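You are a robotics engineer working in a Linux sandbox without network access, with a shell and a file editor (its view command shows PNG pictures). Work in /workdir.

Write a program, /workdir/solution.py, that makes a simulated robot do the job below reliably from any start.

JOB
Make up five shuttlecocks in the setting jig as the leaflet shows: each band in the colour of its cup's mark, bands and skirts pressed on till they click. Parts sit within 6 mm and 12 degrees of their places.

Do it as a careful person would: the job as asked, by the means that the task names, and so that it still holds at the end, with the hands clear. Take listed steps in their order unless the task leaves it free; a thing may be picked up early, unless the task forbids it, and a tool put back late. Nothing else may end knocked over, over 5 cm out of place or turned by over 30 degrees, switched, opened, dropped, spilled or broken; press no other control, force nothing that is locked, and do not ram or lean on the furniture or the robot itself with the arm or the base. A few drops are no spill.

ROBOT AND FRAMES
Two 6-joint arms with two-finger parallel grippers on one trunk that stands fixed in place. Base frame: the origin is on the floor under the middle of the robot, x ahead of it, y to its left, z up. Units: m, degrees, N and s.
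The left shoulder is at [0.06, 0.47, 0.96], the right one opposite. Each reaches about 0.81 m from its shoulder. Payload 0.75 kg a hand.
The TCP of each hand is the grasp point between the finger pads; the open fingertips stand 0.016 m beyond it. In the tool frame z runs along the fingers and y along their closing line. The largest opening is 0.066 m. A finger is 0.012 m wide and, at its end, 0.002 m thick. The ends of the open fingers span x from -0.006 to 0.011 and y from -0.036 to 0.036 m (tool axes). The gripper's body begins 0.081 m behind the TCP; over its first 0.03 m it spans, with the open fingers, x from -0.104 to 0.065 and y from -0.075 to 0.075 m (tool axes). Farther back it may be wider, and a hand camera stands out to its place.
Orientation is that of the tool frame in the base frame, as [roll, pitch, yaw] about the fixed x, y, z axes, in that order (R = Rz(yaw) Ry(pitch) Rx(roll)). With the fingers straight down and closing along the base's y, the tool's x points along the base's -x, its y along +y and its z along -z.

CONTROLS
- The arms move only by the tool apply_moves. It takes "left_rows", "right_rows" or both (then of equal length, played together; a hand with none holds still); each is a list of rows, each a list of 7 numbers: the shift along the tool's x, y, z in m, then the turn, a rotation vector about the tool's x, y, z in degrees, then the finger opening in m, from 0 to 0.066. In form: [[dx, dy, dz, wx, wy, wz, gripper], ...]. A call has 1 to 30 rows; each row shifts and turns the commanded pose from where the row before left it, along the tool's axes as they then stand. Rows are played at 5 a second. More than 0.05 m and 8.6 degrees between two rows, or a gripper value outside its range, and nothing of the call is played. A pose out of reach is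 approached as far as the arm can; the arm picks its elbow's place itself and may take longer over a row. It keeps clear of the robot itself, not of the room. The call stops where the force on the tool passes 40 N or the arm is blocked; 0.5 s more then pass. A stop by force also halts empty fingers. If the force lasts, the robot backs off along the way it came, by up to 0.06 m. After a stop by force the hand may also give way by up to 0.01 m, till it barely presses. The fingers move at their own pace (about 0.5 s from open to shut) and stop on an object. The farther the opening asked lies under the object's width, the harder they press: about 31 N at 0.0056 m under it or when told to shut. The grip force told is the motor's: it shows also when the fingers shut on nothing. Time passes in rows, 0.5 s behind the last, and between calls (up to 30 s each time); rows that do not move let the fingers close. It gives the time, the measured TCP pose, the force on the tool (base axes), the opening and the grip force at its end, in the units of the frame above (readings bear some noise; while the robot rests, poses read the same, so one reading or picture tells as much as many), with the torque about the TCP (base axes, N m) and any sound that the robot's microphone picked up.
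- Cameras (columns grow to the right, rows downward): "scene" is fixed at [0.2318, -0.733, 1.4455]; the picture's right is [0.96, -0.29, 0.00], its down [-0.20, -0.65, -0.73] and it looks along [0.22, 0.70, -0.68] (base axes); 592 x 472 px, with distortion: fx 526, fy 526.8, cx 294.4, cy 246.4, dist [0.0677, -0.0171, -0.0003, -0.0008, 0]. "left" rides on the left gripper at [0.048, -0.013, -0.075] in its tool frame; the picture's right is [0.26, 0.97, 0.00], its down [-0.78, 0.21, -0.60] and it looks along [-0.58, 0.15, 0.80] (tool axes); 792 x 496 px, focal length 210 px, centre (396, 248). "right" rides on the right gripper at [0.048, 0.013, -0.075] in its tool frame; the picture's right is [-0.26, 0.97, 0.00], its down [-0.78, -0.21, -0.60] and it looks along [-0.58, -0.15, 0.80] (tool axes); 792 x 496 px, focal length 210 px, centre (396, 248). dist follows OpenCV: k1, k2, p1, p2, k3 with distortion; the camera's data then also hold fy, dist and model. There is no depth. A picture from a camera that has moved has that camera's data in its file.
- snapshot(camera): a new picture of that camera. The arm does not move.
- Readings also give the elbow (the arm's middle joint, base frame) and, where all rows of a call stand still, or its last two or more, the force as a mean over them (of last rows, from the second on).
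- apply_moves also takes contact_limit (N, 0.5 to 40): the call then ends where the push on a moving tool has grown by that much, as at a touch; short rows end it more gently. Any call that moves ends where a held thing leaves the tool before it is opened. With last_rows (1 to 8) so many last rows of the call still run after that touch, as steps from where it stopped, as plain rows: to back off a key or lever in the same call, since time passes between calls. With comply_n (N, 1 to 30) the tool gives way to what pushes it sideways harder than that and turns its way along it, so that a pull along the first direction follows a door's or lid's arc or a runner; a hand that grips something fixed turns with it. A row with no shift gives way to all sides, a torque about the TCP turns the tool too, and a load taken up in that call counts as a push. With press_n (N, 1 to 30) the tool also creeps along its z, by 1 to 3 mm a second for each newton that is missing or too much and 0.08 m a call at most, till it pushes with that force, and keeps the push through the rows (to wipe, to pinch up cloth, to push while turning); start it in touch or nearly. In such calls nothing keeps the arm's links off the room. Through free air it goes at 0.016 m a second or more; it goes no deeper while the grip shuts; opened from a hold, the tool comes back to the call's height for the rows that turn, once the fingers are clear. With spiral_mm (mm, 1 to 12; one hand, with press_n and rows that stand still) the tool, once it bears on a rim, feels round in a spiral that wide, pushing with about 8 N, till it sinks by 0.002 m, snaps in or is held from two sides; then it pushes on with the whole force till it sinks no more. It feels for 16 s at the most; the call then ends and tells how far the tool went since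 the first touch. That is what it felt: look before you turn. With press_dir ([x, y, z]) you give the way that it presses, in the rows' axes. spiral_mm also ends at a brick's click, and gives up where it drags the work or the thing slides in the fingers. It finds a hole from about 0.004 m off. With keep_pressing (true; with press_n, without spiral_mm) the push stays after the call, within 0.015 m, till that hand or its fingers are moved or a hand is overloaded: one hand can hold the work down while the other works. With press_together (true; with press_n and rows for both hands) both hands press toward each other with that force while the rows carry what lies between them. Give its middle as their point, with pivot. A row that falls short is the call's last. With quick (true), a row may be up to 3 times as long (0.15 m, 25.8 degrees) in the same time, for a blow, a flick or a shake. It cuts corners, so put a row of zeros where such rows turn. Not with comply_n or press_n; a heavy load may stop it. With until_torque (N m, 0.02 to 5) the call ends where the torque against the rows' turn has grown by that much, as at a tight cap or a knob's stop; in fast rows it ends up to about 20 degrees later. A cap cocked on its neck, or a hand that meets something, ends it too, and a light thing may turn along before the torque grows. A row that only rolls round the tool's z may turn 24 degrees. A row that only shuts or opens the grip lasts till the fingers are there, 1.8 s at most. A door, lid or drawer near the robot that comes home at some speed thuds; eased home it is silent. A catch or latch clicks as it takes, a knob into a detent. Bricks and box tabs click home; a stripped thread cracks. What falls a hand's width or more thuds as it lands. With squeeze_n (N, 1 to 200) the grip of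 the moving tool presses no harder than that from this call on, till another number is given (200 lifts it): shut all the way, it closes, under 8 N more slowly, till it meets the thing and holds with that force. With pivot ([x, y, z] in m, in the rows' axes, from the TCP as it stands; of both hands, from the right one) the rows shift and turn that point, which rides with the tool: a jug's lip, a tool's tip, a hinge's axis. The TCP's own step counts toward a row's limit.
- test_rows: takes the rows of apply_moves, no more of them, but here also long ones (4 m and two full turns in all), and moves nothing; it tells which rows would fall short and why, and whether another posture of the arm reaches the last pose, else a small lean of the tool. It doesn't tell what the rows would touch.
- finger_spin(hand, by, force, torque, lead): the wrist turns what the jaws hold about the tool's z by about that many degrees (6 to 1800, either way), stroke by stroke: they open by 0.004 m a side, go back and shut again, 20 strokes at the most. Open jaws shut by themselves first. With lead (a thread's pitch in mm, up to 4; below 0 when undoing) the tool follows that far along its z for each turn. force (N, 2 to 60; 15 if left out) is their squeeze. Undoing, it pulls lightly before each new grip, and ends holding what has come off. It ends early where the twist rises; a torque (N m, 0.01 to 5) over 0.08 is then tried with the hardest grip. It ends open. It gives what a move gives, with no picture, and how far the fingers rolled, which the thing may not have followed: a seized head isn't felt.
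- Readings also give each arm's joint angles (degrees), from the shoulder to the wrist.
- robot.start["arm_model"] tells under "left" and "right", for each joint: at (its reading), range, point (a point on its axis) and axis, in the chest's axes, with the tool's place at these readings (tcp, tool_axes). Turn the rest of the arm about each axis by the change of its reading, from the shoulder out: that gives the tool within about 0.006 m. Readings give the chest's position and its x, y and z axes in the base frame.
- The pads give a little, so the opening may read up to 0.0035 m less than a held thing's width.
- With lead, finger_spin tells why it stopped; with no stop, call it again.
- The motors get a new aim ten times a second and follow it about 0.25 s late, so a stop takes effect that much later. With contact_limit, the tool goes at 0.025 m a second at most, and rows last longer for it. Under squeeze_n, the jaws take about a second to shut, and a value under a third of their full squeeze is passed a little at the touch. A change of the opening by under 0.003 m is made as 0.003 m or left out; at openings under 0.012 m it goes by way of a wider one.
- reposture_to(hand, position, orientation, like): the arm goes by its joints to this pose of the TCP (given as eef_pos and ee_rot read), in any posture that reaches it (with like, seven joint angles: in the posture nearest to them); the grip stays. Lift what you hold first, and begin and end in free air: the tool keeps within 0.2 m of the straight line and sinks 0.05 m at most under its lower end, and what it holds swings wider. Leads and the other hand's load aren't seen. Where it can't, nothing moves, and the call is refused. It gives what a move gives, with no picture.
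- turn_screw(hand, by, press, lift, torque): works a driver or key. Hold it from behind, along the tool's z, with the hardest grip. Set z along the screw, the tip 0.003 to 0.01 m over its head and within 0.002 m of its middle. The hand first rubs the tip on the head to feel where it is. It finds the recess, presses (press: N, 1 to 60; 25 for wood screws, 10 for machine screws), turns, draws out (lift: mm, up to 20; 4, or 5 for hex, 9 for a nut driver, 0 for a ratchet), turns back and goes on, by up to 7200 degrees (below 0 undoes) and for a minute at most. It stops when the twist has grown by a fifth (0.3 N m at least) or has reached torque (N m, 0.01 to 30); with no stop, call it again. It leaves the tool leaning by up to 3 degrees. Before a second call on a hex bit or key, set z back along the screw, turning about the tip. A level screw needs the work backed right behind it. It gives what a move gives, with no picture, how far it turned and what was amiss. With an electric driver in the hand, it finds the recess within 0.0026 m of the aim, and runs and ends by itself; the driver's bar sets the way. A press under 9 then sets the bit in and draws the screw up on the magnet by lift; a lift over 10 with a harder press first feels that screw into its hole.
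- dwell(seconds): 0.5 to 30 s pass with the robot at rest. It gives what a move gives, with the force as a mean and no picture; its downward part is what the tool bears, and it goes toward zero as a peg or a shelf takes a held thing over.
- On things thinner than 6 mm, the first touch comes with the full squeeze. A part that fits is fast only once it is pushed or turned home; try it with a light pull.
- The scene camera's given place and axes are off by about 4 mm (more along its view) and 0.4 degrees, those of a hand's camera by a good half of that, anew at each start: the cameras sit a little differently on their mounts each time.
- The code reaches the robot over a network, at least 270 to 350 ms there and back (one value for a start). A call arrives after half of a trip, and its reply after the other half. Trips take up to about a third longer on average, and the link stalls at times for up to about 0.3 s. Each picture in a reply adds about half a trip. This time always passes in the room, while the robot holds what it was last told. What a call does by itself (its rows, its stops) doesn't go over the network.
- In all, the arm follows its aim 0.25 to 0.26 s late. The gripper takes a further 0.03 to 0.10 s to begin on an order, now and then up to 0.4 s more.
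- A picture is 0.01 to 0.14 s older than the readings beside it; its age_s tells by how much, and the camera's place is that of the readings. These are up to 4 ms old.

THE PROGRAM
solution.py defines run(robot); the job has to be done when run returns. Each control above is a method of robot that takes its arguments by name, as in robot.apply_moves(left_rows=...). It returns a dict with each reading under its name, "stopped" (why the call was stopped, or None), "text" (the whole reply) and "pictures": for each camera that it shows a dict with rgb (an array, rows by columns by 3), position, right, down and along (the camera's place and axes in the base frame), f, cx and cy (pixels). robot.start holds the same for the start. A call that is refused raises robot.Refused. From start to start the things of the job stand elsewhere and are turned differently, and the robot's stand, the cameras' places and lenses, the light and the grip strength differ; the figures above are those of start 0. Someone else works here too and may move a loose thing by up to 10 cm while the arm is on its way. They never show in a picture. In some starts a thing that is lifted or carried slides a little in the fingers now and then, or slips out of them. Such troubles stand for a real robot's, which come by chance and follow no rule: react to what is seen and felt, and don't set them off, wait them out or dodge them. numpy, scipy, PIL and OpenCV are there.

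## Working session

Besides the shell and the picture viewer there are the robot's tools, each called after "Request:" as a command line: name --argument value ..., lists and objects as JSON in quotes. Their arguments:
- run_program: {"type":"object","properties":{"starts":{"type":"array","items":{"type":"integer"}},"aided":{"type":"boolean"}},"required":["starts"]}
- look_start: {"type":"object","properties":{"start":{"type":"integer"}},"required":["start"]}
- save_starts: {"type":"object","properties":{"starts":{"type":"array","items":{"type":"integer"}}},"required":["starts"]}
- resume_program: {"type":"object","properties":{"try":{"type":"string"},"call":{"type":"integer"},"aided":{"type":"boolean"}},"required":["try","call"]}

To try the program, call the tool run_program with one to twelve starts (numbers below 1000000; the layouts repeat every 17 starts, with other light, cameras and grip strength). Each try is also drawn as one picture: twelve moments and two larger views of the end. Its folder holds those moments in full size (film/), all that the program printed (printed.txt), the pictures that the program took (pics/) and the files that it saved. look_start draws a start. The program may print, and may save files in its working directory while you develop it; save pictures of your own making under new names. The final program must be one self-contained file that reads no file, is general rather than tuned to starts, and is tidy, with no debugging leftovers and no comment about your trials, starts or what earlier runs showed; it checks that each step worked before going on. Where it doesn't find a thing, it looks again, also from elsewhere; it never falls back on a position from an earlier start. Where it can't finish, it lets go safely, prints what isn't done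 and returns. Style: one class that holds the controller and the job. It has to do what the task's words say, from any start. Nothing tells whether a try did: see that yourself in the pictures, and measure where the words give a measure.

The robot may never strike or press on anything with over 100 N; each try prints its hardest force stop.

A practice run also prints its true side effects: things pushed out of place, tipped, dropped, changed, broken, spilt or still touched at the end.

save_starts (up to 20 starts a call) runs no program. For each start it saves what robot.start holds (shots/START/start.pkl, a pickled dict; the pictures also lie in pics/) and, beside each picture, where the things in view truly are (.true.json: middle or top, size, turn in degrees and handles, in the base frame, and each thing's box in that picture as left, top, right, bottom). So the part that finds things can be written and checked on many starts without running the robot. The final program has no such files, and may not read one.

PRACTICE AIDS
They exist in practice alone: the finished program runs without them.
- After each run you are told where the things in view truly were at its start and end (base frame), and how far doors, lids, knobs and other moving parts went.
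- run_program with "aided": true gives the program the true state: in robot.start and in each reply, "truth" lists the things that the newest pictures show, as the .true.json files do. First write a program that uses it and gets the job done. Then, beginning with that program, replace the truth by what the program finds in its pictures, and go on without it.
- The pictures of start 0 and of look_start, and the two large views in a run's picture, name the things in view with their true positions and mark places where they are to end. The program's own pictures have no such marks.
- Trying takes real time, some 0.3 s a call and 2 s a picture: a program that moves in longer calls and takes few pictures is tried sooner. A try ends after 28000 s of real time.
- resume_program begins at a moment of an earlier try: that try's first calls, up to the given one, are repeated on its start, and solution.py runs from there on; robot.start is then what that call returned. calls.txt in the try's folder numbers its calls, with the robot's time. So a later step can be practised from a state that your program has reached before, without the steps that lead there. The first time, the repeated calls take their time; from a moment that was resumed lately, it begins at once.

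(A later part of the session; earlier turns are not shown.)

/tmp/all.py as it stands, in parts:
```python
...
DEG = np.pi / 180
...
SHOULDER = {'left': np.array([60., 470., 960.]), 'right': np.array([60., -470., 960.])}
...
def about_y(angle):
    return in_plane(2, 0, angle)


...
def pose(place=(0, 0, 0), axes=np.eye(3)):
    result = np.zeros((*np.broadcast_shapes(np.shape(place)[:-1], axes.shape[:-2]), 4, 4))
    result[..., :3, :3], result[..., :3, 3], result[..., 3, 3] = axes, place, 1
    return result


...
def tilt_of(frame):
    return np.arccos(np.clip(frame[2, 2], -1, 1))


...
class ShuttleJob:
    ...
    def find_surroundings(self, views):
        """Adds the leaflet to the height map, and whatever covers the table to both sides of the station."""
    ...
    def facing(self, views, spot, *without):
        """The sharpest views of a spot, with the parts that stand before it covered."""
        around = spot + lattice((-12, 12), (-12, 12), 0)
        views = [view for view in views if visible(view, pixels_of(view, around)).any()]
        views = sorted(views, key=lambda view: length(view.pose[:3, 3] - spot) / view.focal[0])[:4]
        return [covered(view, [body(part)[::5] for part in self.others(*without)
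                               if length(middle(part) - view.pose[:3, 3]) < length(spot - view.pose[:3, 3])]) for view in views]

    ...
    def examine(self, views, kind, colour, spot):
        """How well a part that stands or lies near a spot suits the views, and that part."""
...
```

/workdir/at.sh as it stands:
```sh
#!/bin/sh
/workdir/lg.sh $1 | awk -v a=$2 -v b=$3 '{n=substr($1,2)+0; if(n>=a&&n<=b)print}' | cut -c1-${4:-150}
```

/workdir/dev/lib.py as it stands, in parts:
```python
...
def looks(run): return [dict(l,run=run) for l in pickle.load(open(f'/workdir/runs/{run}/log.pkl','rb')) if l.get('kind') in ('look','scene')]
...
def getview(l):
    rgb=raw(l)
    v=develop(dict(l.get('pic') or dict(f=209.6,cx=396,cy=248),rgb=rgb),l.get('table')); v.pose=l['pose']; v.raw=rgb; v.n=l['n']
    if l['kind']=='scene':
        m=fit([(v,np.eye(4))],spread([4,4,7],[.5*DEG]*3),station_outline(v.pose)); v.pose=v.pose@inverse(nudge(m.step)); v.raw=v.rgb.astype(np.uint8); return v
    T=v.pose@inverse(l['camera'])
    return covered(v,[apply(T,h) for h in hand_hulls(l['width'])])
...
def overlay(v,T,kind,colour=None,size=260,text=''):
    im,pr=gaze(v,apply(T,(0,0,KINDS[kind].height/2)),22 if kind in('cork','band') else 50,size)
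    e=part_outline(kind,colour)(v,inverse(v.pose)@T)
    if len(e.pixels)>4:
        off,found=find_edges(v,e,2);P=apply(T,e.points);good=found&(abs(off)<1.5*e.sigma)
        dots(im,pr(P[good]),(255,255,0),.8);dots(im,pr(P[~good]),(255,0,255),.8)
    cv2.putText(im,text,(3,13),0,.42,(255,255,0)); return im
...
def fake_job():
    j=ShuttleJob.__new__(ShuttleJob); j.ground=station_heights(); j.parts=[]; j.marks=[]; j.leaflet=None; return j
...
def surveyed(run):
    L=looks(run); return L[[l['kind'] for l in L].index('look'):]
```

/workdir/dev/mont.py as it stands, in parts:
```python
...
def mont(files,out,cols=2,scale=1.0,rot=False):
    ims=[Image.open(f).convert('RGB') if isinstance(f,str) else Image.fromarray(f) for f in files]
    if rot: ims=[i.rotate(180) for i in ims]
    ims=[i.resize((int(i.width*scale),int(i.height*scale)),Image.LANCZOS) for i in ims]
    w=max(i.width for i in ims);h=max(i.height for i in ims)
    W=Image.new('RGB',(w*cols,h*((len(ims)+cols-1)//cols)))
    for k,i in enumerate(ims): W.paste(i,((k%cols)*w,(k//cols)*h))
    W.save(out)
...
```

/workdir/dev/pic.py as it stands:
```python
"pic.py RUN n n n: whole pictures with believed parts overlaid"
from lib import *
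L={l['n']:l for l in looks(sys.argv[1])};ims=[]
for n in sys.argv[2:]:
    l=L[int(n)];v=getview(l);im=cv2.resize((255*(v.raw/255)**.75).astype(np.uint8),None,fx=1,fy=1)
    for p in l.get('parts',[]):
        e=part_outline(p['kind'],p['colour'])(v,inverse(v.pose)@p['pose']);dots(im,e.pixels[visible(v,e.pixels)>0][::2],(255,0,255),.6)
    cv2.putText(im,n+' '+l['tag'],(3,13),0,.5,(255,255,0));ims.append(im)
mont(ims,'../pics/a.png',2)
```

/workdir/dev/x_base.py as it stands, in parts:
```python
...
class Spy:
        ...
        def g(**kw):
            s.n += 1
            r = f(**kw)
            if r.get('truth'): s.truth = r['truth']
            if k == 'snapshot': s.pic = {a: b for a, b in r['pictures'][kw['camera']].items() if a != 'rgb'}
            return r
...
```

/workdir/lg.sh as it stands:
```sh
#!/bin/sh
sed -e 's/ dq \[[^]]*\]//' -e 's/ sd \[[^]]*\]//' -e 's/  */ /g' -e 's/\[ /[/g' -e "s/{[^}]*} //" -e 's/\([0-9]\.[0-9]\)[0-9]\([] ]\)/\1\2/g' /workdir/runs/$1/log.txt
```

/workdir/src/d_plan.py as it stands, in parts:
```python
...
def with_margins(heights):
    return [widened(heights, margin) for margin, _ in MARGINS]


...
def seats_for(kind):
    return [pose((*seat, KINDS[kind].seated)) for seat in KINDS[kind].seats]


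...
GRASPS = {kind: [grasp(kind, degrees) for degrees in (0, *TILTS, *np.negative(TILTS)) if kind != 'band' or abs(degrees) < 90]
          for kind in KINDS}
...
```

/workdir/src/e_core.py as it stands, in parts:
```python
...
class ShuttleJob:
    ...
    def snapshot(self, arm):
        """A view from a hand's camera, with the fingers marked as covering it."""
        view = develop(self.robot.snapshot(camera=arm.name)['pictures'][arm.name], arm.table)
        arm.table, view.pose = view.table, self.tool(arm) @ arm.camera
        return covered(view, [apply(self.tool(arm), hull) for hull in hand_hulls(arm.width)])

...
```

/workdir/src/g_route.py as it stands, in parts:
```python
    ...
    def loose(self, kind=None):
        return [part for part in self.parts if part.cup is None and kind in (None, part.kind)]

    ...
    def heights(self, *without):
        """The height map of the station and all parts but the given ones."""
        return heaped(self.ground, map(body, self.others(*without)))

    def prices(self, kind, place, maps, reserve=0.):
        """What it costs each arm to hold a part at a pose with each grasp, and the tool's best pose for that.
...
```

```bash
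cd /workdir/dev && cat lib.py
```

```text
import pickle,glob,time,sys,json,os
_src=''.join(open(f).read() for f in sorted(glob.glob('/workdir/src/[a-y]_*.py')));open('/tmp/all.py','w').write(_src);exec(compile(_src,'/tmp/all.py','exec'))
sys.path.insert(0,'/workdir/dev'); from mont import mont
from PIL import Image
np.set_printoptions(suppress=True,linewidth=250,precision=2)
def looks(run): return [dict(l,run=run) for l in pickle.load(open(f'/workdir/runs/{run}/log.pkl','rb')) if l.get('kind') in ('look','scene')]
import functools
@functools.lru_cache(None)
def picmap(run):
    ns=[int(x.split()[0]) for x in open(f'/workdir/runs/{run}/calls.txt') if 'snapshot' in x]
    fs=sorted((f for f in glob.glob(f'/workdir/runs/{run}/pics/*.png') if not os.path.basename(f).startswith('000')),key=lambda f:int(os.path.basename(f).split('_')[0]))
    return dict(zip(ns,fs))
def raw(l):
    f=glob.glob(f"/workdir/runs/{l['run']}/p{l['n']:04d}.*") or [picmap(l['run'])[l['n']]]
    return np.array(Image.open(f[0]).convert('RGB'))
def getview(l):
    rgb=raw(l)
    v=develop(dict(l.get('pic') or dict(f=209.6,cx=396,cy=248),rgb=rgb),l.get('table')); v.pose=l['pose']; v.raw=rgb; v.n=l['n']
    if l['kind']=='scene':
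        m=fit([(v,np.eye(4))],spread([4,4,7],[.5*DEG]*3),station_outline(v.pose)); v.pose=v.pose@inverse(nudge(m.step)); v.raw=v.rgb.astype(np.uint8); return v
    T=v.pose@inverse(l['camera'])
    return covered(v,[apply(T,h) for h in hand_hulls(l['width'])])
def side_view(v,xy,zr=(-5,35),hw=22,res=.1):
    "resample on the vertical plane through xy facing the camera"
    e=v.pose[:3,3];d=unit(np.r_[xy-e[:2],0]);t=np.cross(d,UP)
    Z,U=np.mgrid[zr[1]:zr[0]:-res,-hw:hw:res]
    P=np.r_[xy,0]+U[...,None]*t+Z[...,None]*UP
    uv=project(v,apply(inverse(v.pose),P)).astype(np.float32)
    return cv2.remap(v.raw,uv,None,cv2.INTER_CUBIC)
def gaze(v,p,half=25,size=380,gamma=.7):
    "virtual camera looking at p; returns image and projector"
    e=v.pose[:3,3];z=unit(p-e);x=unit(np.cross(z,UP));y=np.cross(z,x);k=size/2/half*length(p-e)
    B,A=np.mgrid[:size,:size]-(size-1)/2
    P=e+100*(z+A[...,None]/k*x+B[...,None]/k*y)
    im=cv2.remap(v.raw,project(v,apply(inverse(v.pose),P)).astype(np.float32),None,cv2.INTER_CUBIC)
    im=(255*(im/255)**gamma).astype(np.uint8)
    def pr(Q):
        Q=Q-e; return np.stack([Q@x/(Q@z),Q@y/(Q@z)],-1)*k+(size-1)/2
    return im,pr
def ring(r,z,n=48): a=np.arange(n)*2*np.pi/n; return np.c_[r*np.cos(a),r*np.sin(a),np.full(n,z)]
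def dots(im,uv,c=(255,0,0),r=1):
    for u in uv: cv2.circle(im,tuple(int(round(x*8)) for x in np.clip(u,-5000,5000)),int(r*8),c,-1,cv2.LINE_AA,3)

def overlay(v,T,kind,colour=None,size=260,text=''):
    im,pr=gaze(v,apply(T,(0,0,KINDS[kind].height/2)),22 if kind in('cork','band') else 50,size)
    e=part_outline(kind,colour)(v,inverse(v.pose)@T)
    if len(e.pixels)>4:
        off,found=find_edges(v,e,2);P=apply(T,e.points);good=found&(abs(off)<1.5*e.sigma)
        dots(im,pr(P[good]),(255,255,0),.8);dots(im,pr(P[~good]),(255,0,255),.8)
    cv2.putText(im,text,(3,13),0,.42,(255,255,0)); return im
ORG={0:(385,0),11:(385,0),3:(435,50),7:(435,50),13:(435,50),16:(435,50),6:(335,-100)}
def origin(n): return np.array([*ORG.get(n%17,(335,-50)),740.])
def scene(n):
    p=pickle.load(open(f'/workdir/shots/{n}/start.pkl','rb'))['pictures']['scene'];v=develop(p)
    v.pose=pose(np.array(p['position'])*1000-origin(n),np.array([p[a] for a in('right','down','along')]).T);v.raw=v.rgb.astype(np.uint8);return v

def fake_job():
    j=ShuttleJob.__new__(ShuttleJob); j.ground=station_heights(); j.parts=[]; j.marks=[]; j.leaflet=None; return j
def truth_parts(truth,n):
    return [(t['name'],np.array(t['centre'])*1000-origin(n),t.get('tilt',0)) for t in truth or [] if any(k in t['name'] for k in KINDS) and 'centre' in t and 'tray' not in t['name']]
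def start_of(run): return int(run.split('start')[1])

def centre(p): return apply(p.pose,KINDS[p.kind].height/2*UP)
def surveyed(run):
    L=looks(run); return L[[l['kind'] for l in L].index('look'):]
```

```bash
cd /workdir/dev && export OMP_NUM_THREADS=1 && python pic.py 019_start1 486 488 501 503
```

```text
(no output)
```

View /workdir/pics/a.png

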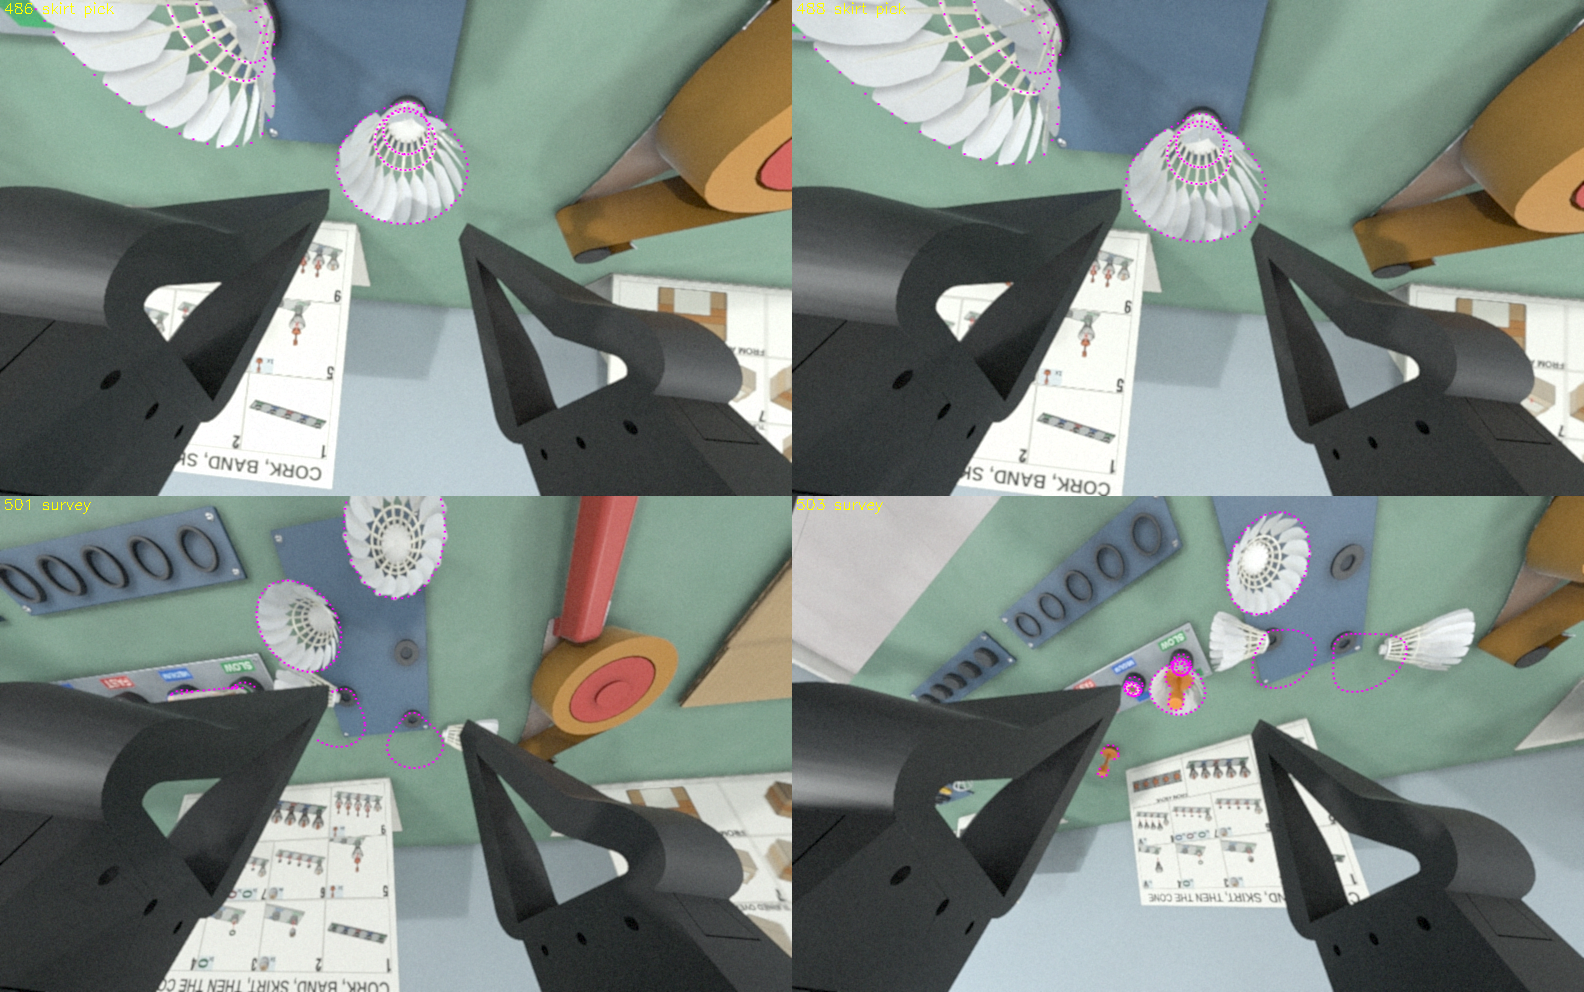

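```bash
cd /workdir && cat > dev/st.py <<'EOF'
"st.py RUN...: free-air step errors by elbow angle"
import sys,re,numpy as np
np.set_printoptions(suppress=True,precision=1,linewidth=200)
A=[]
for run in sys.argv[1:]:
    mode=None
    for l in open(f'/workdir/runs/{run}/log.txt'):
        m=re.search(r'\] (PICK|PUT) (\w+).* q \[(.*?)\]',l)
        if m:
            mode=m.group(1);q=np.array(m.group(3).split(),float)
            if mode=='PICK': side=m.group(2)=='right'
        m=re.search(r'\] push 0 z \S+ err \[(.*?)\]',l)
        if m and mode=='PICK': A.append([int(run.split('start')[1]),side,q[2],*np.array(m.group(1).split(),float)])
A=np.array(A)
rms=lambda a:np.sqrt((a[:,3:]**2).mean(0))
for lo,hi in((20,32),(32,40),(40,50),(50,70),(70,95),(95,140)):
    a=A[(A[:,2]>=lo)&(A[:,2]<hi)]
    if len(a):print(lo,hi,len(a),'mean',a[:,3:].mean(0),'rms',rms(a),'min z',a[:,5].min())
for s in np.unique(A[:,0]):
    print(s,*[(rms(a),len(a)) for a in(A[(A[:,0]==s)&(A[:,1]==k)] for k in(0,1)) if len(a)])
EOF
python dev/st.py 019_start0 019_start1 019_start2 019_start3 019_start6 019_start7; cat dev/x7.py; head -c 600 runs/019_start1/calls.txt; ls runs/019_start1 | head -20
cat > solution.py <<'EOF'
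def run(robot):
    def show(r):
        print([(t['name'][-5:], [round(x*1000) for x in t['centre']], t.get('tilt')) for t in r['truth'] if 'skirt' in t['name'] and 'centre' in t])
    show(robot.snapshot(camera='left'))
    r = robot.apply_moves(left_rows=[[0, 0, 0, 0, 0, 0, 0]] * 2)
    print(r['left_width'])
    show(robot.snapshot(camera='left'))
EOF
```

```text
20 32 65 mean [-0.1 -0.1 -0.6] rms [1.  0.5 2.4] min z -9.9
32 40 97 mean [-0.   0.5  0.1] rms [0.9 1.  1.9] min z -4.5
40 50 51 mean [-0.2  0.1 -0.2] rms [0.9 0.5 1.4] min z -3.7
50 70 46 mean [-0.  -0.  -0.1] rms [0.7 0.4 1.1] min z -2.3
70 95 146 mean [-0.2  0.  -0.2] rms [0.7 0.4 0.7] min z -1.8
95 140 121 mean [-0.1  0.  -0.2] rms [0.8 0.4 0.6] min z -2.2
0.0 (array([0.8, 0.4, 1.1]), 29) (array([0.8, 0.5, 1.1]), 82)
1.0 (array([0.6, 0.5, 1.1]), 39) (array([0.8, 0.5, 1.3]), 64)
2.0 (array([0.8, 0.4, 0.9]), 40) (array([0.7, 0.5, 1.2]), 42)
3.0 (array([0.9, 0.5, 1.2]), 41) (array([0.7, 0.5, 1.4]), 31)
6.0 (array([0.9, 0.4, 0.7]), 39) (array([1. , 0.4, 1.6]), 34)
7.0 (array([0.9, 1.1, 1.6]), 57) (array([1.1, 0.4, 3. ]), 28)
class X1(X):
    def go(s):
        for arm in s.arms: s.reposture(arm, s.lookout(arm, 12 * DEG, 330, 230, 10 * DEG))
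        rng = np.random.default_rng(0); out = []
        for arm in s.arms:
            Q = rng.uniform(LOWEST, HIGHEST, (400000, 6)); T = forward(Q); P = T[:, :3, 3] + SHOULDER[arm.name]
            ok = (P[:, 0] > 250) & (abs(P[:, 1]) < 650) & (P[:, 2] > 745) & (P[:, 2] < 900) & (T[:, 2, 2] < -.3) & (abs(T[:, 2, 1]) < .35)
            ok &= (P[:, 0] < 400) | (rng.random(len(P)) < .15)
            for q in Q[ok][:450]:
                C = forward(np.linspace(backward(arm.command), q, 13)); rows = []
                for a, b in zip(C, C[1:]):
                    d = between(np.eye(4), inverse(a) @ b); rows.append([*(d[:3] / 1000).tolist(), *(d[3:] / DEG).tolist(), .066])
                r = s.robot.test_rows(**{arm.name + '_rows': rows}); out.append((arm.name, q, r['text']))
        pickle.dump(out, open('probe.pkl', 'wb'))
def run(robot): X1(robot).main()
1 2.3 s reposture_to
2 4.3 s reposture_to
3 4.6 s snapshot
4 5.1 s snapshot
5 5.7 s snapshot
6 6.2 s snapshot
7 6.8 s snapshot
8 7.6 s snapshot
9 8.2 s snapshot
10 13.1 s apply_moves
11 14.1 s reposture_to
12 18.8 s apply_moves
13 19.9 s reposture_to
14 20.1 s snapshot
15 24.6 s apply_moves
16 24.9 s snapshot
17 29.3 s apply_moves
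18 29.6 s snapshot
19 34.1 s apply_moves
20 34.4 s snapshot
21 38.5 s apply_moves
22 38.8 s snapshot
23 45.1 s apply_moves
24 46.1 s reposture_to
25 51.3 s apply_moves
26 51.6 s snapshot
27 55.9 s apply_moves
28 56.3 s snapshot
29 60.9 s apply_moves
30 61.3 s snapshocalls.txt
film
film.png
log.pkl
log.txt
pics
printed.txt
solution.py
```

Request:
resume_program --try "019_start1" --call 493 --aided true

```text
start 1: the program ran to its end; ended at 1220 s after 3 calls; force stops 0; side effects: batch skirt is still touched; picture: runs/020_start1/film.png
truly, at the start (base frame, m): blank cork middle [0.335, 0.166, 0.757], turned -90.0 degrees; setting cone middle [0.592, -0.209, 0.775], turned -96.0 degrees; blank cork middle [0.335, 0.118, 0.757], turned -90.0 degrees; setting cone middle [0.392, -0.291, 0.775], turned -61.0 degrees; blank cork middle [0.335, 0.07, 0.757], turned -90.0 degrees; setting cone middle [0.563, -0.405, 0.775], turned 138.0 degrees; blank cork middle [0.335, 0.022, 0.757], turned -90.0 degrees; setting cone middle [0.585, -0.108, 0.775], turned 31.0 degrees; blank cork middle [0.335, -0.026, 0.757], turned -90.0 degrees; setting cone middle [0.622, -0.308, 0.775], turned -14.0 degrees; green speed band middle [0.335, -0.22, 0.759], turned 90.0 degrees; glued skirt middle [0.4, 0.258, 0.781], turned 90.0 degrees; blue speed band middle [0.335, -0.124, 0.759], turned 90.0 degrees; glued skirt middle [0.49, 0.258, 0.781], turned 90.0 degrees; red speed band middle [0.335, -0.316, 0.759], turned 90.0 degrees; glued skirt middle [0.355, 0.342, 0.781], turned 90.0 degrees
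truly, at the end (base frame, m): setting cone middle [0.465, 0.138, 0.817], turned -34.0 degrees; blank cork middle [0.465, 0.054, 0.76], turned -92.0 degrees; setting cone middle [0.392, -0.291, 0.775], turned -61.0 degrees; blank cork middle [0.465, -0.198, 0.76], turned -110.0 degrees; setting cone middle [0.563, -0.405, 0.775], turned 138.0 degrees; blank cork middle [0.465, -0.03, 0.76], turned -101.0 degrees; setting cone middle [0.585, -0.108, 0.775], turned 31.0 degrees; blank cork middle [0.465, -0.114, 0.76], turned -101.0 degrees; setting cone middle [0.622, -0.308, 0.775], turned -14.0 degrees; green speed band middle [0.465, -0.198, 0.768], turned 79.0 degrees; glued skirt middle [0.4, 0.258, 0.781], turned 90.0 degrees; blue speed band middle [0.465, 0.054, 0.768], turned -158.0 degrees; glued skirt middle [0.49, 0.258, 0.781], turned 90.0 degrees; red speed band middle [0.465, -0.03, 0.768], turned 102.0 degrees; glued skirt middle [0.355, 0.342, 0.781], turned 90.0 degrees; blue speed band middle [0.465, -0.114, 0.768], turned 114.0 degrees
[('skirt', [400, 258, 781], 0), ('skirt', [490, 258, 781], 0), ('skirt', [355, 342, 781], 0)]
0.0015
[('skirt', [400, 258, 781], 0), ('skirt', [490, 258, 781], 0), ('skirt', [355, 342, 781], 0)]
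```

```bash
cd /workdir && ls runs/020_start1/pics runs/020_start1/film | tail -22 && python - <<'EOF'
import glob,cv2,numpy as np
fs=sorted(glob.glob('runs/020_start1/pics/*left.png'),key=lambda f:int(f.split('/')[-1].split('_')[0]))[-2:]
cv2.imwrite('pics/a.png',np.hstack([cv2.imread(f)[:330,100:700] for f in fs]))
EOF
```

```text
runs/020_start1/film:
00_0s.png
01_45s.png
02_98s.png
03_143s.png
04_209s.png
05_309s.png
06_386s.png
07_536s.png
08_734s.png
09_906s.png
10_1067s.png
11_1220s.png

runs/020_start1/pics:
550_left.json
550_left.png
552_left.json
552_left.png
```

View /workdir/pics/a.png

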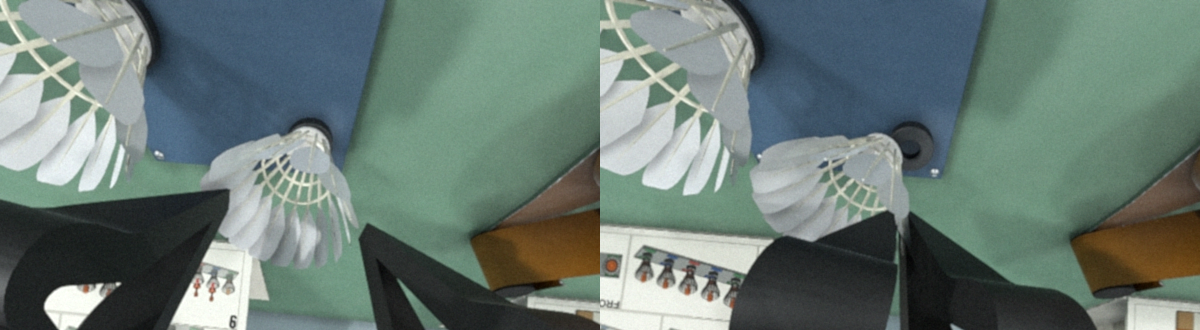

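```bash
cd /workdir && ./at.sh 019_start7 784 805 130; ./at.sh 019_start7 988 1004 130;  ./at.sh 019_start7 728 752 130 | grep -v look; ./at.sh 019_start1 640 700 120 | grep -v -e look -e "push 0"
```

```text
[784] look l survey innov [-0.3 0.1 -0.2] [-0.1 0.1 0.1] 205 0.96
[784] STOCK missing [('skirt', None)] [('cone', '[162.9 -324.3 0. ]/0', 'true [0.1 0.3 0.2]/0'), ('cone', '[75.4 -202.1 0. ]/0', '
[784] PICK left skirt [65. 308. 7.]/0 grasp 40 q [-28. 52. 72. 34. 76. -127.]
[786] go l at [65. 307. 109.4] err [-0.4 0.6 -0.3] top 147 w 65.9
[787] look l skirt pick innov [0.2 0.3 -0. ] [0. -0. -0.1] 91 0.85
[787] refine skirt [65. 308. 7.]/0 step [-0.2 0.3 -0.2] [0.4 0.6] q 0.55/264 true [0. 0. 0.5]/0
[788] go l at [64.5 306. 96.5] err [-0.1 -0.4 0. ] top 109 w 65.9
[789] look l skirt pick innov [-0.1 0.1 -0.1] [-0. 0. 0.] 100 0.79
[789] refine skirt [65. 308. 7.]/0 step [-0.3 0.7 -0.4] [0.6 0.6] q 0.45/264 true [0. 0. 0.5]/0
[790] go l at [65.4 305.9 81.1] err [0.7 -0. 0.2] top 96 w 65.9
[791] push 0 z 79.3 err [0.8 0. 0.7] Fz 4 w 65.9
[792] push 0 z 78.1 err [-1.2 0.2 -0.5] Fz -1 w 65.9
[793] push 0 z 78.1 err [-1. 0.2 0.2] Fz 2 w 65.9
[794] push 0 z 78.1 err [-1. 0.2 0.2] Fz 3 w 65.9
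[795] push 0 z 77.3 err [-0.3 0.1 -0.6] Fz 3 w 65.9
[796] grip l 0 w 61.9 32.8 at [64.7 306.1 77.3]
[797] go l at [64.4 306.6 86.6] err [-0.4 0.3 -0.7] top 87 w 61.9
[797] PUT None [130. -64. 25.6]/0 q [-45. 67. 40. 7. 33. -13.]
[799] go l at [130.3 -63.1 118.5] err [1.5 1.4 3.3] top 216 w 58.8
[800] look l skirt put innov [-0.6 -0.4 -1.9] [-0.1 0.2 -0. ] 171 0.83
[800] LOAD [0.1 -0.2 -1.6] [-0. -5.7] q 0.1 w 58.8 true [-7.1 -4.9 7.3]/12 
[801] go l at [128.6 -63. 106. ] err [0.2 0. -0.1] top 117 w 58.8
[802] push 0 z 103.4 err [0.4 -0.1 -0.1] Fz 3 w 58.8
[803] push 0 z 102.4 err [0.1 -1.1 0.3] Fz -5 w 58.8
[804] push 0 z 102.1 err [-0. -1.7 0. ] Fz -1 w 58.8
[805] push 0 z 101.7 err [-0.3 -1.2 -0.1] Fz 3 w 58.8
[988] look l survey innov [-0.1 -0.1 -0.1] [-0. 0. 0.] 178 0.95
[988] STOCK missing [('skirt', None), ('skirt', None)] [('cone', '[163. -324.2 0. ]/0', 'true [0. 0.2 0.2]/0'), ('cone', '[75.4 -2
[988] PICK left skirt [20. 392. 7.]/0 grasp 40 q [-20. 45. 88. 34. 72. -134.]
[989] go l at [20.8 390.9 109.6] err [0.4 0.6 0.1] top 145 w 65.9
[990] look l skirt pick innov [0.1 0.1 0.1] [0. -0. -0.] 51 0.88
[990] refine skirt [20. 392. 7.]/0 step [-0.2 -0.1 0.1] [0.1 0.5] q 0.58/264 true [0. 0. 0.5]/0
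[991] go l at [20.4 390.5 96.2] err [0.1 0.3 -0.2] top 110 w 65.9
[992] look l skirt pick innov [0.1 0. 0. ] [-0. -0. 0.] 68 0.92
[992] refine skirt [20. 392. 7.]/0 step [-0.2 0.1 0. ] [0.3 0.5] q 0.49/264 true [0. 0. 0.5]/0
[993] go l at [20.4 390.4 80.8] err [0.2 0.2 -0.1] top 96 w 65.9
[994] push 0 z 77.5 err [-0.7 0.3 -1.1] Fz 2 w 65.9
[995] push 0 z 77.8 err [-0.5 0.3 -0.1] Fz -1 w 65.9
[996] grip l 0 w 61.9 33.1 at [19.9 390.8 77.8]
[997] go l at [20.3 390.8 88.8] err [0.4 0.2 0.9] top 88 w 60.5
[997] PUT None [130. -64. 25.6]/0 q [-44. 67. 40. 7. 34. -13.]
[999] go l at [128.6 -64. 114.5] err [0.3 -0.8 -0.9] top 224 w 59.6
[1000] look l skirt put innov [-0. -0.1 -0.1] [0. 0. -0.] 161 0.77
[1000] LOAD [-1.4 -0. 0. ] [2.9 -7.1] q 0.1 w 59.6 true [2.6 5.6 5.9]/9 SLID true [-0.3 5.7 5.6]/9
[1001] go l at [130.5 -63.8 104.7] err [-0.7 -0. -1.8] top 114 w 59.6
[1002] push 0 z 102.9 err [0.4 0.1 0.4] Fz 2 w 59.6
[1003] push 0 z 103.0 err [0.7 0.1 1.5] Fz 4 w 59.6
[1004] push 1 z 96.1 err [-2.8 -0. -5.6] Fz -5 w 59.6
[728] STOCK missing [] [('cone', '[163.4 -324. 0. ]/0', 'true [-0.4 0. 0.2]/0'), ('cone', '[75.5 -202.1 0. ]/0', 'true [-0.5 0.1 0
[728] PICK left skirt [132.9 -64.1 29.2]/22 grasp 85 q [-34. 75. 39. -83. 35. 88.]
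[729] go r at [-49.3 -453.4 229.4] err [0.4 -0.1 0.5] top 229 w 65.7
[731] go l at [149.5 -76.9 153.6] err [-0.3 0.2 -0.7] top 227 w 65.9
[732] refine skirt [132.9 -64.1 29.2]/22 step [0.6 -2.8 0.5] [-1.9 -0.7] q 0.57/44 true [-1.3 0.7 1.8]/21
[733] go l at [150. -78.5 143.4] err [0.9 -0.3 1.9] top 154 w 65.9
[734] refine skirt [133.7 -66.9 28.8]/20 step [0.3 -1. -0. ] [-0.9 -0.8] q 0.46/62 true [-1.1 1.3 2. ]/21
[735] push 0 z 142.5 err [0.7 0.4 1.6] Fz -7 w 65.9
[736] push 0 z 136.8 err [-0.7 0.1 -3.7] Fz 5 w 65.9
[737] push 0 z 142.7 err [0.4 0.3 2.9] Fz -8 w 65.9
[738] push 0 z 144.1 err [1.1 -0. 3.6] Fz 4 w 65.9
[739] push 0 z 143.2 err [0.7 0.2 1.6] Fz -1 w 65.9
[740] push 0 z 143.5 err [0.9 0.1 2.8] Fz 4 w 65.9
[741] push 0 z 142.5 err [0.4 0.4 1.5] Fz -7 w 65.9
[743] go l at [149.9 -78. 101.7] err [1. 0.4 4.6] top 142 w 65.9
[744] push 0 z 100.8 err [0.8 3.3 1.6] Fz -2 w 65.9
[745] push 0 z 101.1 err [1.4 1.5 2.8] Fz 6 w 65.9
[746] push 0 z 101.0 err [1.6 1.9 2.4] Fz -4 w 65.9
[747] push 0 z 101.0 err [1.5 2. 2.5] Fz -3 w 65.9
[748] push 0 z 101.6 err [1.1 2.1 3.1] Fz -8 w 65.9
[749] push 0 z 99.8 err [1. 4.3 0.8] Fz -0 w 65.9
[750] push 0 z 99.2 err [0.8 5. 1.9] Fz 4 w 65.9
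[751] grip l 0 w 10.3 33.8 at [157.6 -68.2 101. ]
[751] PICK FAILED
[752] grip l 22 w 22.3 0.2 at [158.3 -67.1 100.8]
[641] grip r 0 w 61.4 32.5 at [130.9 104.1 98.6]
[642] go r at [130.5 104.2 108.4] err [-0.2 0.4 -0.2] top 109 w 61.4
[642] PUT 3 [130. -64. 25.6]/0 q [40. 43. 81. 6. 32. -13.]
[643] go r at [127.6 -64. 115.8] err [-2. 1.6 -1.3] top 123 w 61.4
[644] LOAD [0.4 0.1 -0.1] [-0.6 -0.2] q 0.4 w 61.4 true [0.5 0.4 0.8]/1 SLID true [-0. 0.2 0.8]/1
[645] go r at [129.1 -63.8 109. ] err [-0.4 0.9 0.9] top 116 w 61.4
[654] push 1 z 104.7 err [0. 0.2 1.4] Fz 1 w 61.4
[655] push 3 z 102.4 err [-1.8 0.1 -0.9] Fz 2 w 61.4
[657] push 1 z 102.3 err [-0.3 0.1 1.2] Fz 5 w 61.4
[658] push 3 z 102.2 err [0.1 -0.5 1.3] Fz 5 w 61.4
[659] PRESS 15 calls above 4.3 push 3 click False w 61.4
[660] go r at [130.5 -66. 110.2] err [-0.1 -0. -0.6] top 111 w 61.4
[661] LOAD [0. -0.1 0.4] [-0. 2.7] q 0.3 w 61.4 true [-0.7 -1.2 1.3]/2 SLID true [0.2 -0.1 0.9]/2
[662] go r at [128.8 -64.1 108. ] err [-0.4 0.8 0.3] top 110 w 61.4
[671] push 1 z 102.3 err [-0.2 -0.3 0.4] Fz 2 w 61.4
[672] push 1 z 101.1 err [-0.2 -0.1 0.3] Fz 4 w 61.4
[673] push 1 z 101.4 err [0.1 -0.1 1.6] Fz 4 w 61.4
[674] push 3 z 100.0 err [0. 0.3 0.1] Fz 2 w 61.4
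[675] push 3 z 98.7 err [-0.7 0.2 0.1] Fz 5 w 61.4
[676] push 3 z 98.7 err [-0.3 0.3 1.4] Fz 7 w 61.4
[677] push 6 z 98.2 err [0.2 0. 0.9] Fz 9 w 61.4
[678] push 9 z 97.8 err [0.5 -0.3 1. ] Fz 13 w 61.4
[679] push 12 z 97.8 err [0.8 -0.3 1.4] Fz 17 w 61.4
[680] push 15 z 97.5 err [-0.6 -0.8 1.1] Fz 14 w 61.4
[681] push 18 z 83.2 err [-6.8 7.2 -12.9] Fz 9 w 56.7
[682] PRESS 21 calls above 0.0 push 18 click False w 56.7
[683] grip r 66 w 66.0 0.0 at [118.2 -63.7 83.4]
[684] go r at [116.9 -63. 101.8] err [-0.5 1.4 -1.6] top 103 w 66.0
[686] go r at [127.2 -67.9 122.7] err [0.3 -0.1 -0.3] top 123 w 60.5
[697] push 1 z 116.5 err [0.3 -0. 0.8] Fz 4 w 60.1
[698] push 1 z 116.2 err [0.2 -0. 1.1] Fz 2 w 60.1
[699] push 3 z 113.5 err [-0.8 -0.4 -1.3] Fz 3 w 59.8
```

```bash
cd /workdir && cat > dev/sk.py <<'EOF'
"sk.py RUN...: skirt widths while carried"
import sys,re
for run in sys.argv[1:]:
    cur=None;out=[]
    for l in open(f'/workdir/runs/{run}/log.txt'):
        l=re.sub(r'\s+',' ',l).replace('[ ','[').replace(' ]',']')
        if '] PICK' in l and 'FAILED' not in l: cur=[re.search(r'grasp (\d+)',l).group(1)+':'] if ' skirt ' in l else None;on=False
        elif cur and (re.search(r'\] grip . 0 ',l) or on and '] go ' in l): on=True;cur.append(re.search(r' w (\S+)',l).group(1))
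        elif cur and '] LOAD' in l:
            m=re.search(r'w \S+ true (\[.*?\]/\d+)',l);out.append(' '.join(cur+[m.group(1) if m else '']));cur=None
    print(run,' | '.join(out))
EOF
python dev/sk.py 019_start0 019_start1 019_start2 019_start3 019_start6 019_start7
```

```text
019_start0 0: 62.8 62.8 62.8 [0.7 -0.5 0.6]/0 | 21: 62.4 62.4 62.4  | 27: 61.3 61.3 61.3  | 21: 62.4 62.2 62.2 [0.6 0.4 0.7]/0 | 27: 61.7 61.7 61.7 [0.3 -1.3 0.9]/1 | 21: 62.4 62.2 62.2 [0.2 0.4 1.8]/1
019_start1 0: 59.2 59.2 59.2  | 56: 61.7 61.7 61.7  | 0: 62.0 62.0 62.0  | 8: 61.1 60.8 60.8 [0.3 -0.4 1.9]/1 | 27: 61.4 61.4 61.4 [0.5 0.4 0.8]/1 | 8: 59.5 59.5 59.5 [-1.1 0.4 3.]/1 | 27: 62.0 62.0 62.0 [-0.3 0.9 0.1]/1 | 100: 63.5 63.5 63.5 [0.9 2.1 0.2]/74 | 33: 61.7 61.7 61.7 [0.7 0.7 -0.6]/0
019_start2 0: 61.7 61.7 61.7  | 21: 62.1 62.1 62.1  | 33: 62.7 62.7 62.7  | 21: 60.3 60.3 60.3 [0.4 0.2 3.1]/1 | 8: 60.7 60.7 60.7 [0.3 -0.3 -0.4]/1 | 21: 61.7 61.7 61.7 [-0. 0. 1.4]/1 | 8: 61.4 61.4 61.2 [0.1 -0.8 2.1]/1
019_start3 0: 59.7 59.7 59.7 [0.7 -0.3 0.7]/0 | 33: 61.5 61.5 61.5  | 27: 61.5 61.5 61.5  | 33: 61.8 61.8 61.8 [0.6 -0.9 1.3]/1 | 21: 61.2 61.2 61.2 [0.2 0.6 1.2]/2 | 8: 60.3 60.3 60.3 [0.3 -0. 0.8]/0
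019_start6 0: 61.5 61.5 61.5 [0.2 -0.2 0.8]/0 | 15: 62.6 62.6 62.6  | 15: 61.2 61.2 61.2  | 15: 61.2 61.2 61.2 [0.2 -0.3 0.7]/0 | 15: 61.2 61.2 61.2 [-0.3 -0.8 1.5]/3 | 33: 61.2 61.2 61.2 [0.6 0.2 0.7]/1 | 15: 61.2 61.2 60.9 [0.2 -0.5 1.2]/2
019_start7 0: 60.5 60.5 60.5  | 40: 61.9 61.9 60.9  | 27: 61.7 61.9 61.9  | 40: 61.9 61.9 61.7 [-0.7 -0.6 0.3]/0 | 27: 60.3 60.3 60.3 [-0.8 -1.5 6.2]/4 | 40: 61.9 61.9 58.8 [-7.1 -4.9 7.3]/12 | 48: 61.9 61.9 59.8 [-4.3 -1.7 3.6]/8 | 40: 61.9 60.5 59.6 [2.6 5.6 5.9]/9
```

```bash
cd /workdir/dev && export OMP_NUM_THREADS=1 && python pic.py 019_start7 800 1000
```

```text
(no output)
```

View /workdir/pics/a.png

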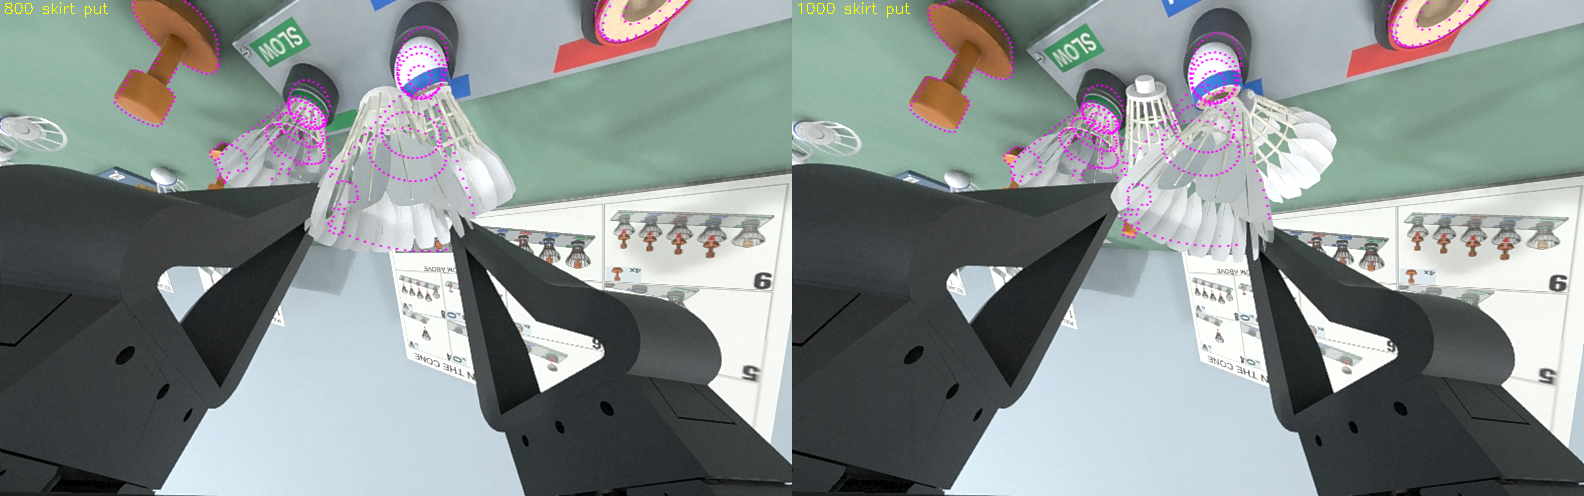

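```bash
cd /workdir/dev && export OMP_NUM_THREADS=1 && cat > w1.py <<'EOF'
from lib import *
s=np.arange(0,56,.5)
for op in (30,36,40,48):
  out=[]
  for t in (0,8,15,21,27,33,40):
    P=np.concatenate([np.c_[k*(5+.218*s),op/2+2.1+.453*s,-s] for k in(1,-1)]+[np.c_[k*(5+.335*s),op/2+.09*s,-s] for k in(1,-1)])@about_y(np.pi-t*DEG).T
    best=(99,0)
    for x in np.arange(-5,20,.5):
        r=np.hypot(P[:,0]+x,P[:,1]);h=(np.minimum(63-(29.7-r)/.33,63)-P[:,2]).max()
        best=min(best,(h,x))
    out.append('%d: h%.1f x%.1f'%(t,*best))
  print(op,*out,sep='  ')
EOF
python w1.py; cat p1.py t7.py
```

```text
30  0: h39.0 x0.0  8: h39.7 x5.0  15: h40.7 x9.5  21: h42.7 x11.5  27: h45.1 x13.0  33: h47.4 x14.5  40: h50.3 x16.0
36  0: h44.8 x0.0  8: h45.1 x4.5  15: h46.1 x8.0  21: h47.6 x10.5  27: h49.4 x11.0  33: h51.3 x12.5  40: h53.4 x15.0
40  0: h48.6 x0.0  8: h49.0 x4.0  15: h49.8 x7.0  21: h50.9 x9.5  27: h52.5 x11.0  33: h53.9 x12.0  40: h55.9 x13.0
48  0: h56.5 x0.0  8: h56.8 x3.0  15: h57.4 x5.0  21: h58.0 x7.0  27: h58.9 x7.5  33: h60.0 x7.5  40: h61.2 x7.5
"offline planner: p1.py N..."
from lib import *
def job_for(n):
    j=fake_job();j.failures=[];j.station=pose(origin(n));j.marks=['green','blue','red','blue','green']
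    j.arms=[SimpleNamespace(name=k,errors=np.zeros(30)) for k in SHOULDER]
    j.find_surroundings([scene(n)]);j.ground[abs(GROUND[...,1])>480]=np.minimum(j.ground[abs(GROUND[...,1])>480],60)
    d=json.load(open(glob.glob(f'/workdir/shots/{n}/pics/*scene*.true.json')[0]));d=d if isinstance(d,list) else d['things']
    P=lambda k,T,c=None:SimpleNamespace(kind=k,colour=c,pose=T,cup=None)
    j.parts=[P(k,T) for k in('cork','skirt') for T in seats_for(k)]+[P('band',T,c) for T,c in zip(seats_for('band'),'blue green green blue red'.split())]
    j.parts+=[P('cone',pose(c*(1,1,0))) for nm,c,t in truth_parts(d,n) if 'cone' in nm]
    return j
def simulate(j,most=40):
    out=[]
    for _ in range(most):
        leg=next(filter(None,(j.next_leg(k,c) for k,c in STEPS if j.next_for(c)==k)),None)
        if not leg: break
        out.append('%s%s%s/%.0f:%.0f'%(leg.arm.name[0].upper(),leg.part.kind[:3],leg.cup if leg.cup is not None else '(%d,%d)'%tuple(leg.place[:2,3].round()),180-tilt_of(leg.grasp.held)/DEG,leg.price))
        leg.part.pose,leg.part.cup=leg.place,leg.cup
    return out
if __name__=='__main__':
    for n in map(int,sys.argv[1:]):
        t=time.time();j=job_for(n);out=simulate(j);print(n,len(out),'left',len(j.loose()),'%.0fs'%(time.time()-t),' '.join(out))
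from lib import *
for run in sys.argv[1:]:
    L=surveyed(run);V=[getview(l) for l in L];j=fake_job();t=time.time()
    j.find_surroundings(V);j.read_marks(V)
    ex=j.examine;rec=[]
    def spy(v,k,c,s):
        q,p=ex(v,k,c,s);p.q=q;rec.append(p);return q,p
    j.examine=spy
    j.take_stock(V);T=sum((truth_parts(l['truth'],start_of(run)) for l in L),[])
    print(run,j.marks,'%.0fs'%(time.time()-t),'missing',dict(j.missing()))
    for k in KINDS:
        o=[]
        for p in j.parts:
            if p.kind==k:
                n,c,ti=min((x for x in T if k in x[0]),key=lambda x:length(x[1]-centre(p)))
                o.append('%.2f'%p.q+(' %s %.0f/%d'%((centre(p)-c).round().astype(int),tilt_of(p.pose)/DEG,ti) if 1.3<length(centre(p)-c)<40 or tilt_of(p.pose)>0 or ti else ''))
        rej=sorted((p.q for p in rec if p.kind==k and all(length(centre(p)-centre(o))>8 or o.colour!=p.colour for o in j.parts)),reverse=True)[:3]
        print('  ',k,' | '.join(o),'rej',np.round(rej,2))
```

```bash
cd /workdir/dev && export OMP_NUM_THREADS=1 && cat >> lib.py <<'EOF'

def job_at(run,n):
    "the job as it stood at the first look from call n on"
    L=looks(run);l=next(l for l in L if l['n']>=n and l['kind']=='look');j=fake_job();j.failures=[];j.station=l['station'];j.marks=['green','blue','red','blue','green']
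    j.arms=[SimpleNamespace(name=k,errors=[x for x in L if x.get('hand')==k and x['n']<=l['n']][-1]['errors']) for k in SHOULDER]
    j.find_surroundings([getview(x) for x in surveyed(run) if x['n']<=34]);j.parts=[SimpleNamespace(**p) for p in l['parts']];return j
def brief(T): return '%s/%.0f'%(T[:3,3].round(1),tilt_of(T)/DEG)
EOF
cat > d1.py <<'EOF'
from lib import *
j=job_at('019_start0',102)
for p in j.loose('skirt'):
    pr,T=j.prices('skirt',p.pose,with_margins(j.heights(p)));print(brief(p.pose),{round(180-tilt_of(g.held)/DEG)*np.sign(g.held[0,2]):round(x,1) for g,x in zip(GRASPS['skirt'],pr[0]) if x<99 and tilt_of(p.pose)>.1})
j=job_at('019_start0',600)
for p in j.loose('skirt'):
  for name,h in (('all',j.heights(p)),('bare',j.ground)):
    pr,T=j.prices('skirt',p.pose,with_margins(h));print(name,brief(p.pose),p.pose[:3,2],{round(180-tilt_of(g.held)/DEG)*np.sign(g.held[0,2]):round(x,1) for g,x in zip(GRASPS['skirt'],pr[0]) if x<99})
run='019_start1';j=job_at(run,90);V=[getview(l) for l in looks(run) if 80<l['n']<=107]
rf=j.refine
def spy(v,p,*a):
    b=p.pose;m=rf(v,p,*a);print([x.n for x in v],brief(b),brief(p.pose),m.hits,m.shown,'%.2f'%m.quality);return m
j.refine=spy;j.parts=[p for p in j.parts if p.kind=='cone'];j.examine(V,'skirt',None,np.array([20.,392]))
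mont([overlay(v,seats_for('skirt')[2],'skirt',None,330,str(v.n)) for v in j.facing(V,np.array([20,392,40.]))],'../pics/a.png',4)
EOF
python d1.py
```

```text
[155. 308.   7.]/0 {}
[200. 392.   7.]/0 {}
[110. 392.   7.]/0 {}
[ 20. 392.   7.]/0 {}
[ 64.7 276.3   8. ]/71 {}
all [130.   20.   25.6]/0 [ 0. -0.  1.] {np.float64(-21.0): np.float64(0.5), np.float64(-27.0): np.float64(0.8), np.float64(-33.0): np.float64(1.2), np.float64(-40.0): np.float64(2.1), np.float64(-48.0): np.float64(3.8), np.float64(-56.0): np.float64(5.4), np.float64(-70.0): np.float64(10.3), np.float64(21.0): np.float64(3.3), np.float64(27.0): np.float64(3.2), np.float64(33.0): np.float64(4.0), np.float64(40.0): np.float64(4.3), np.float64(48.0): np.float64(4.8), np.float64(56.0): np.float64(6.0), np.float64(70.0): np.float64(9.6)}
bare [130.   20.   25.6]/0 [ 0. -0.  1.] {np.float64(-21.0): np.float64(0.5), np.float64(-27.0): np.float64(0.8), np.float64(-33.0): np.float64(1.2), np.float64(-40.0): np.float64(2.1), np.float64(-48.0): np.float64(3.8), np.float64(-56.0): np.float64(4.4), np.float64(-70.0): np.float64(6.1), np.float64(21.0): np.float64(3.2), np.float64(27.0): np.float64(3.0), np.float64(33.0): np.float64(3.3), np.float64(40.0): np.float64(3.5), np.float64(48.0): np.float64(3.7), np.float64(56.0): np.float64(4.1), np.float64(70.0): np.float64(8.9)}
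all [ 64.7 276.3   8. ]/71 [ 0.87 -0.37  0.33] {}
bare [ 64.7 276.3   8. ]/71 [ 0.87 -0.37  0.33] {np.float64(-48.0): np.float64(1.8), np.float64(-56.0): np.float64(1.8), np.float64(-70.0): np.float64(1.8), np.float64(-85.0): np.float64(1.8), np.float64(-100.0): np.float64(6.2), np.float64(56.0): np.float64(11.3), np.float64(70.0): np.float64(8.0), np.float64(85.0): np.float64(7.2), np.float64(100.0): np.float64(7.8)}
[89, 87] [ 20. 392.   7.]/0 [  9.2 378.9   6.5]/17 60 111 0.52
[89, 87] [ 20. 392.   7.]/0 [  9.2 378.9   6.5]/17 60 111 0.52
[89, 87] [  2.8 356.7  23.1]/72 [  2.8 356.7  23.1]/72 32 126 0.24
```

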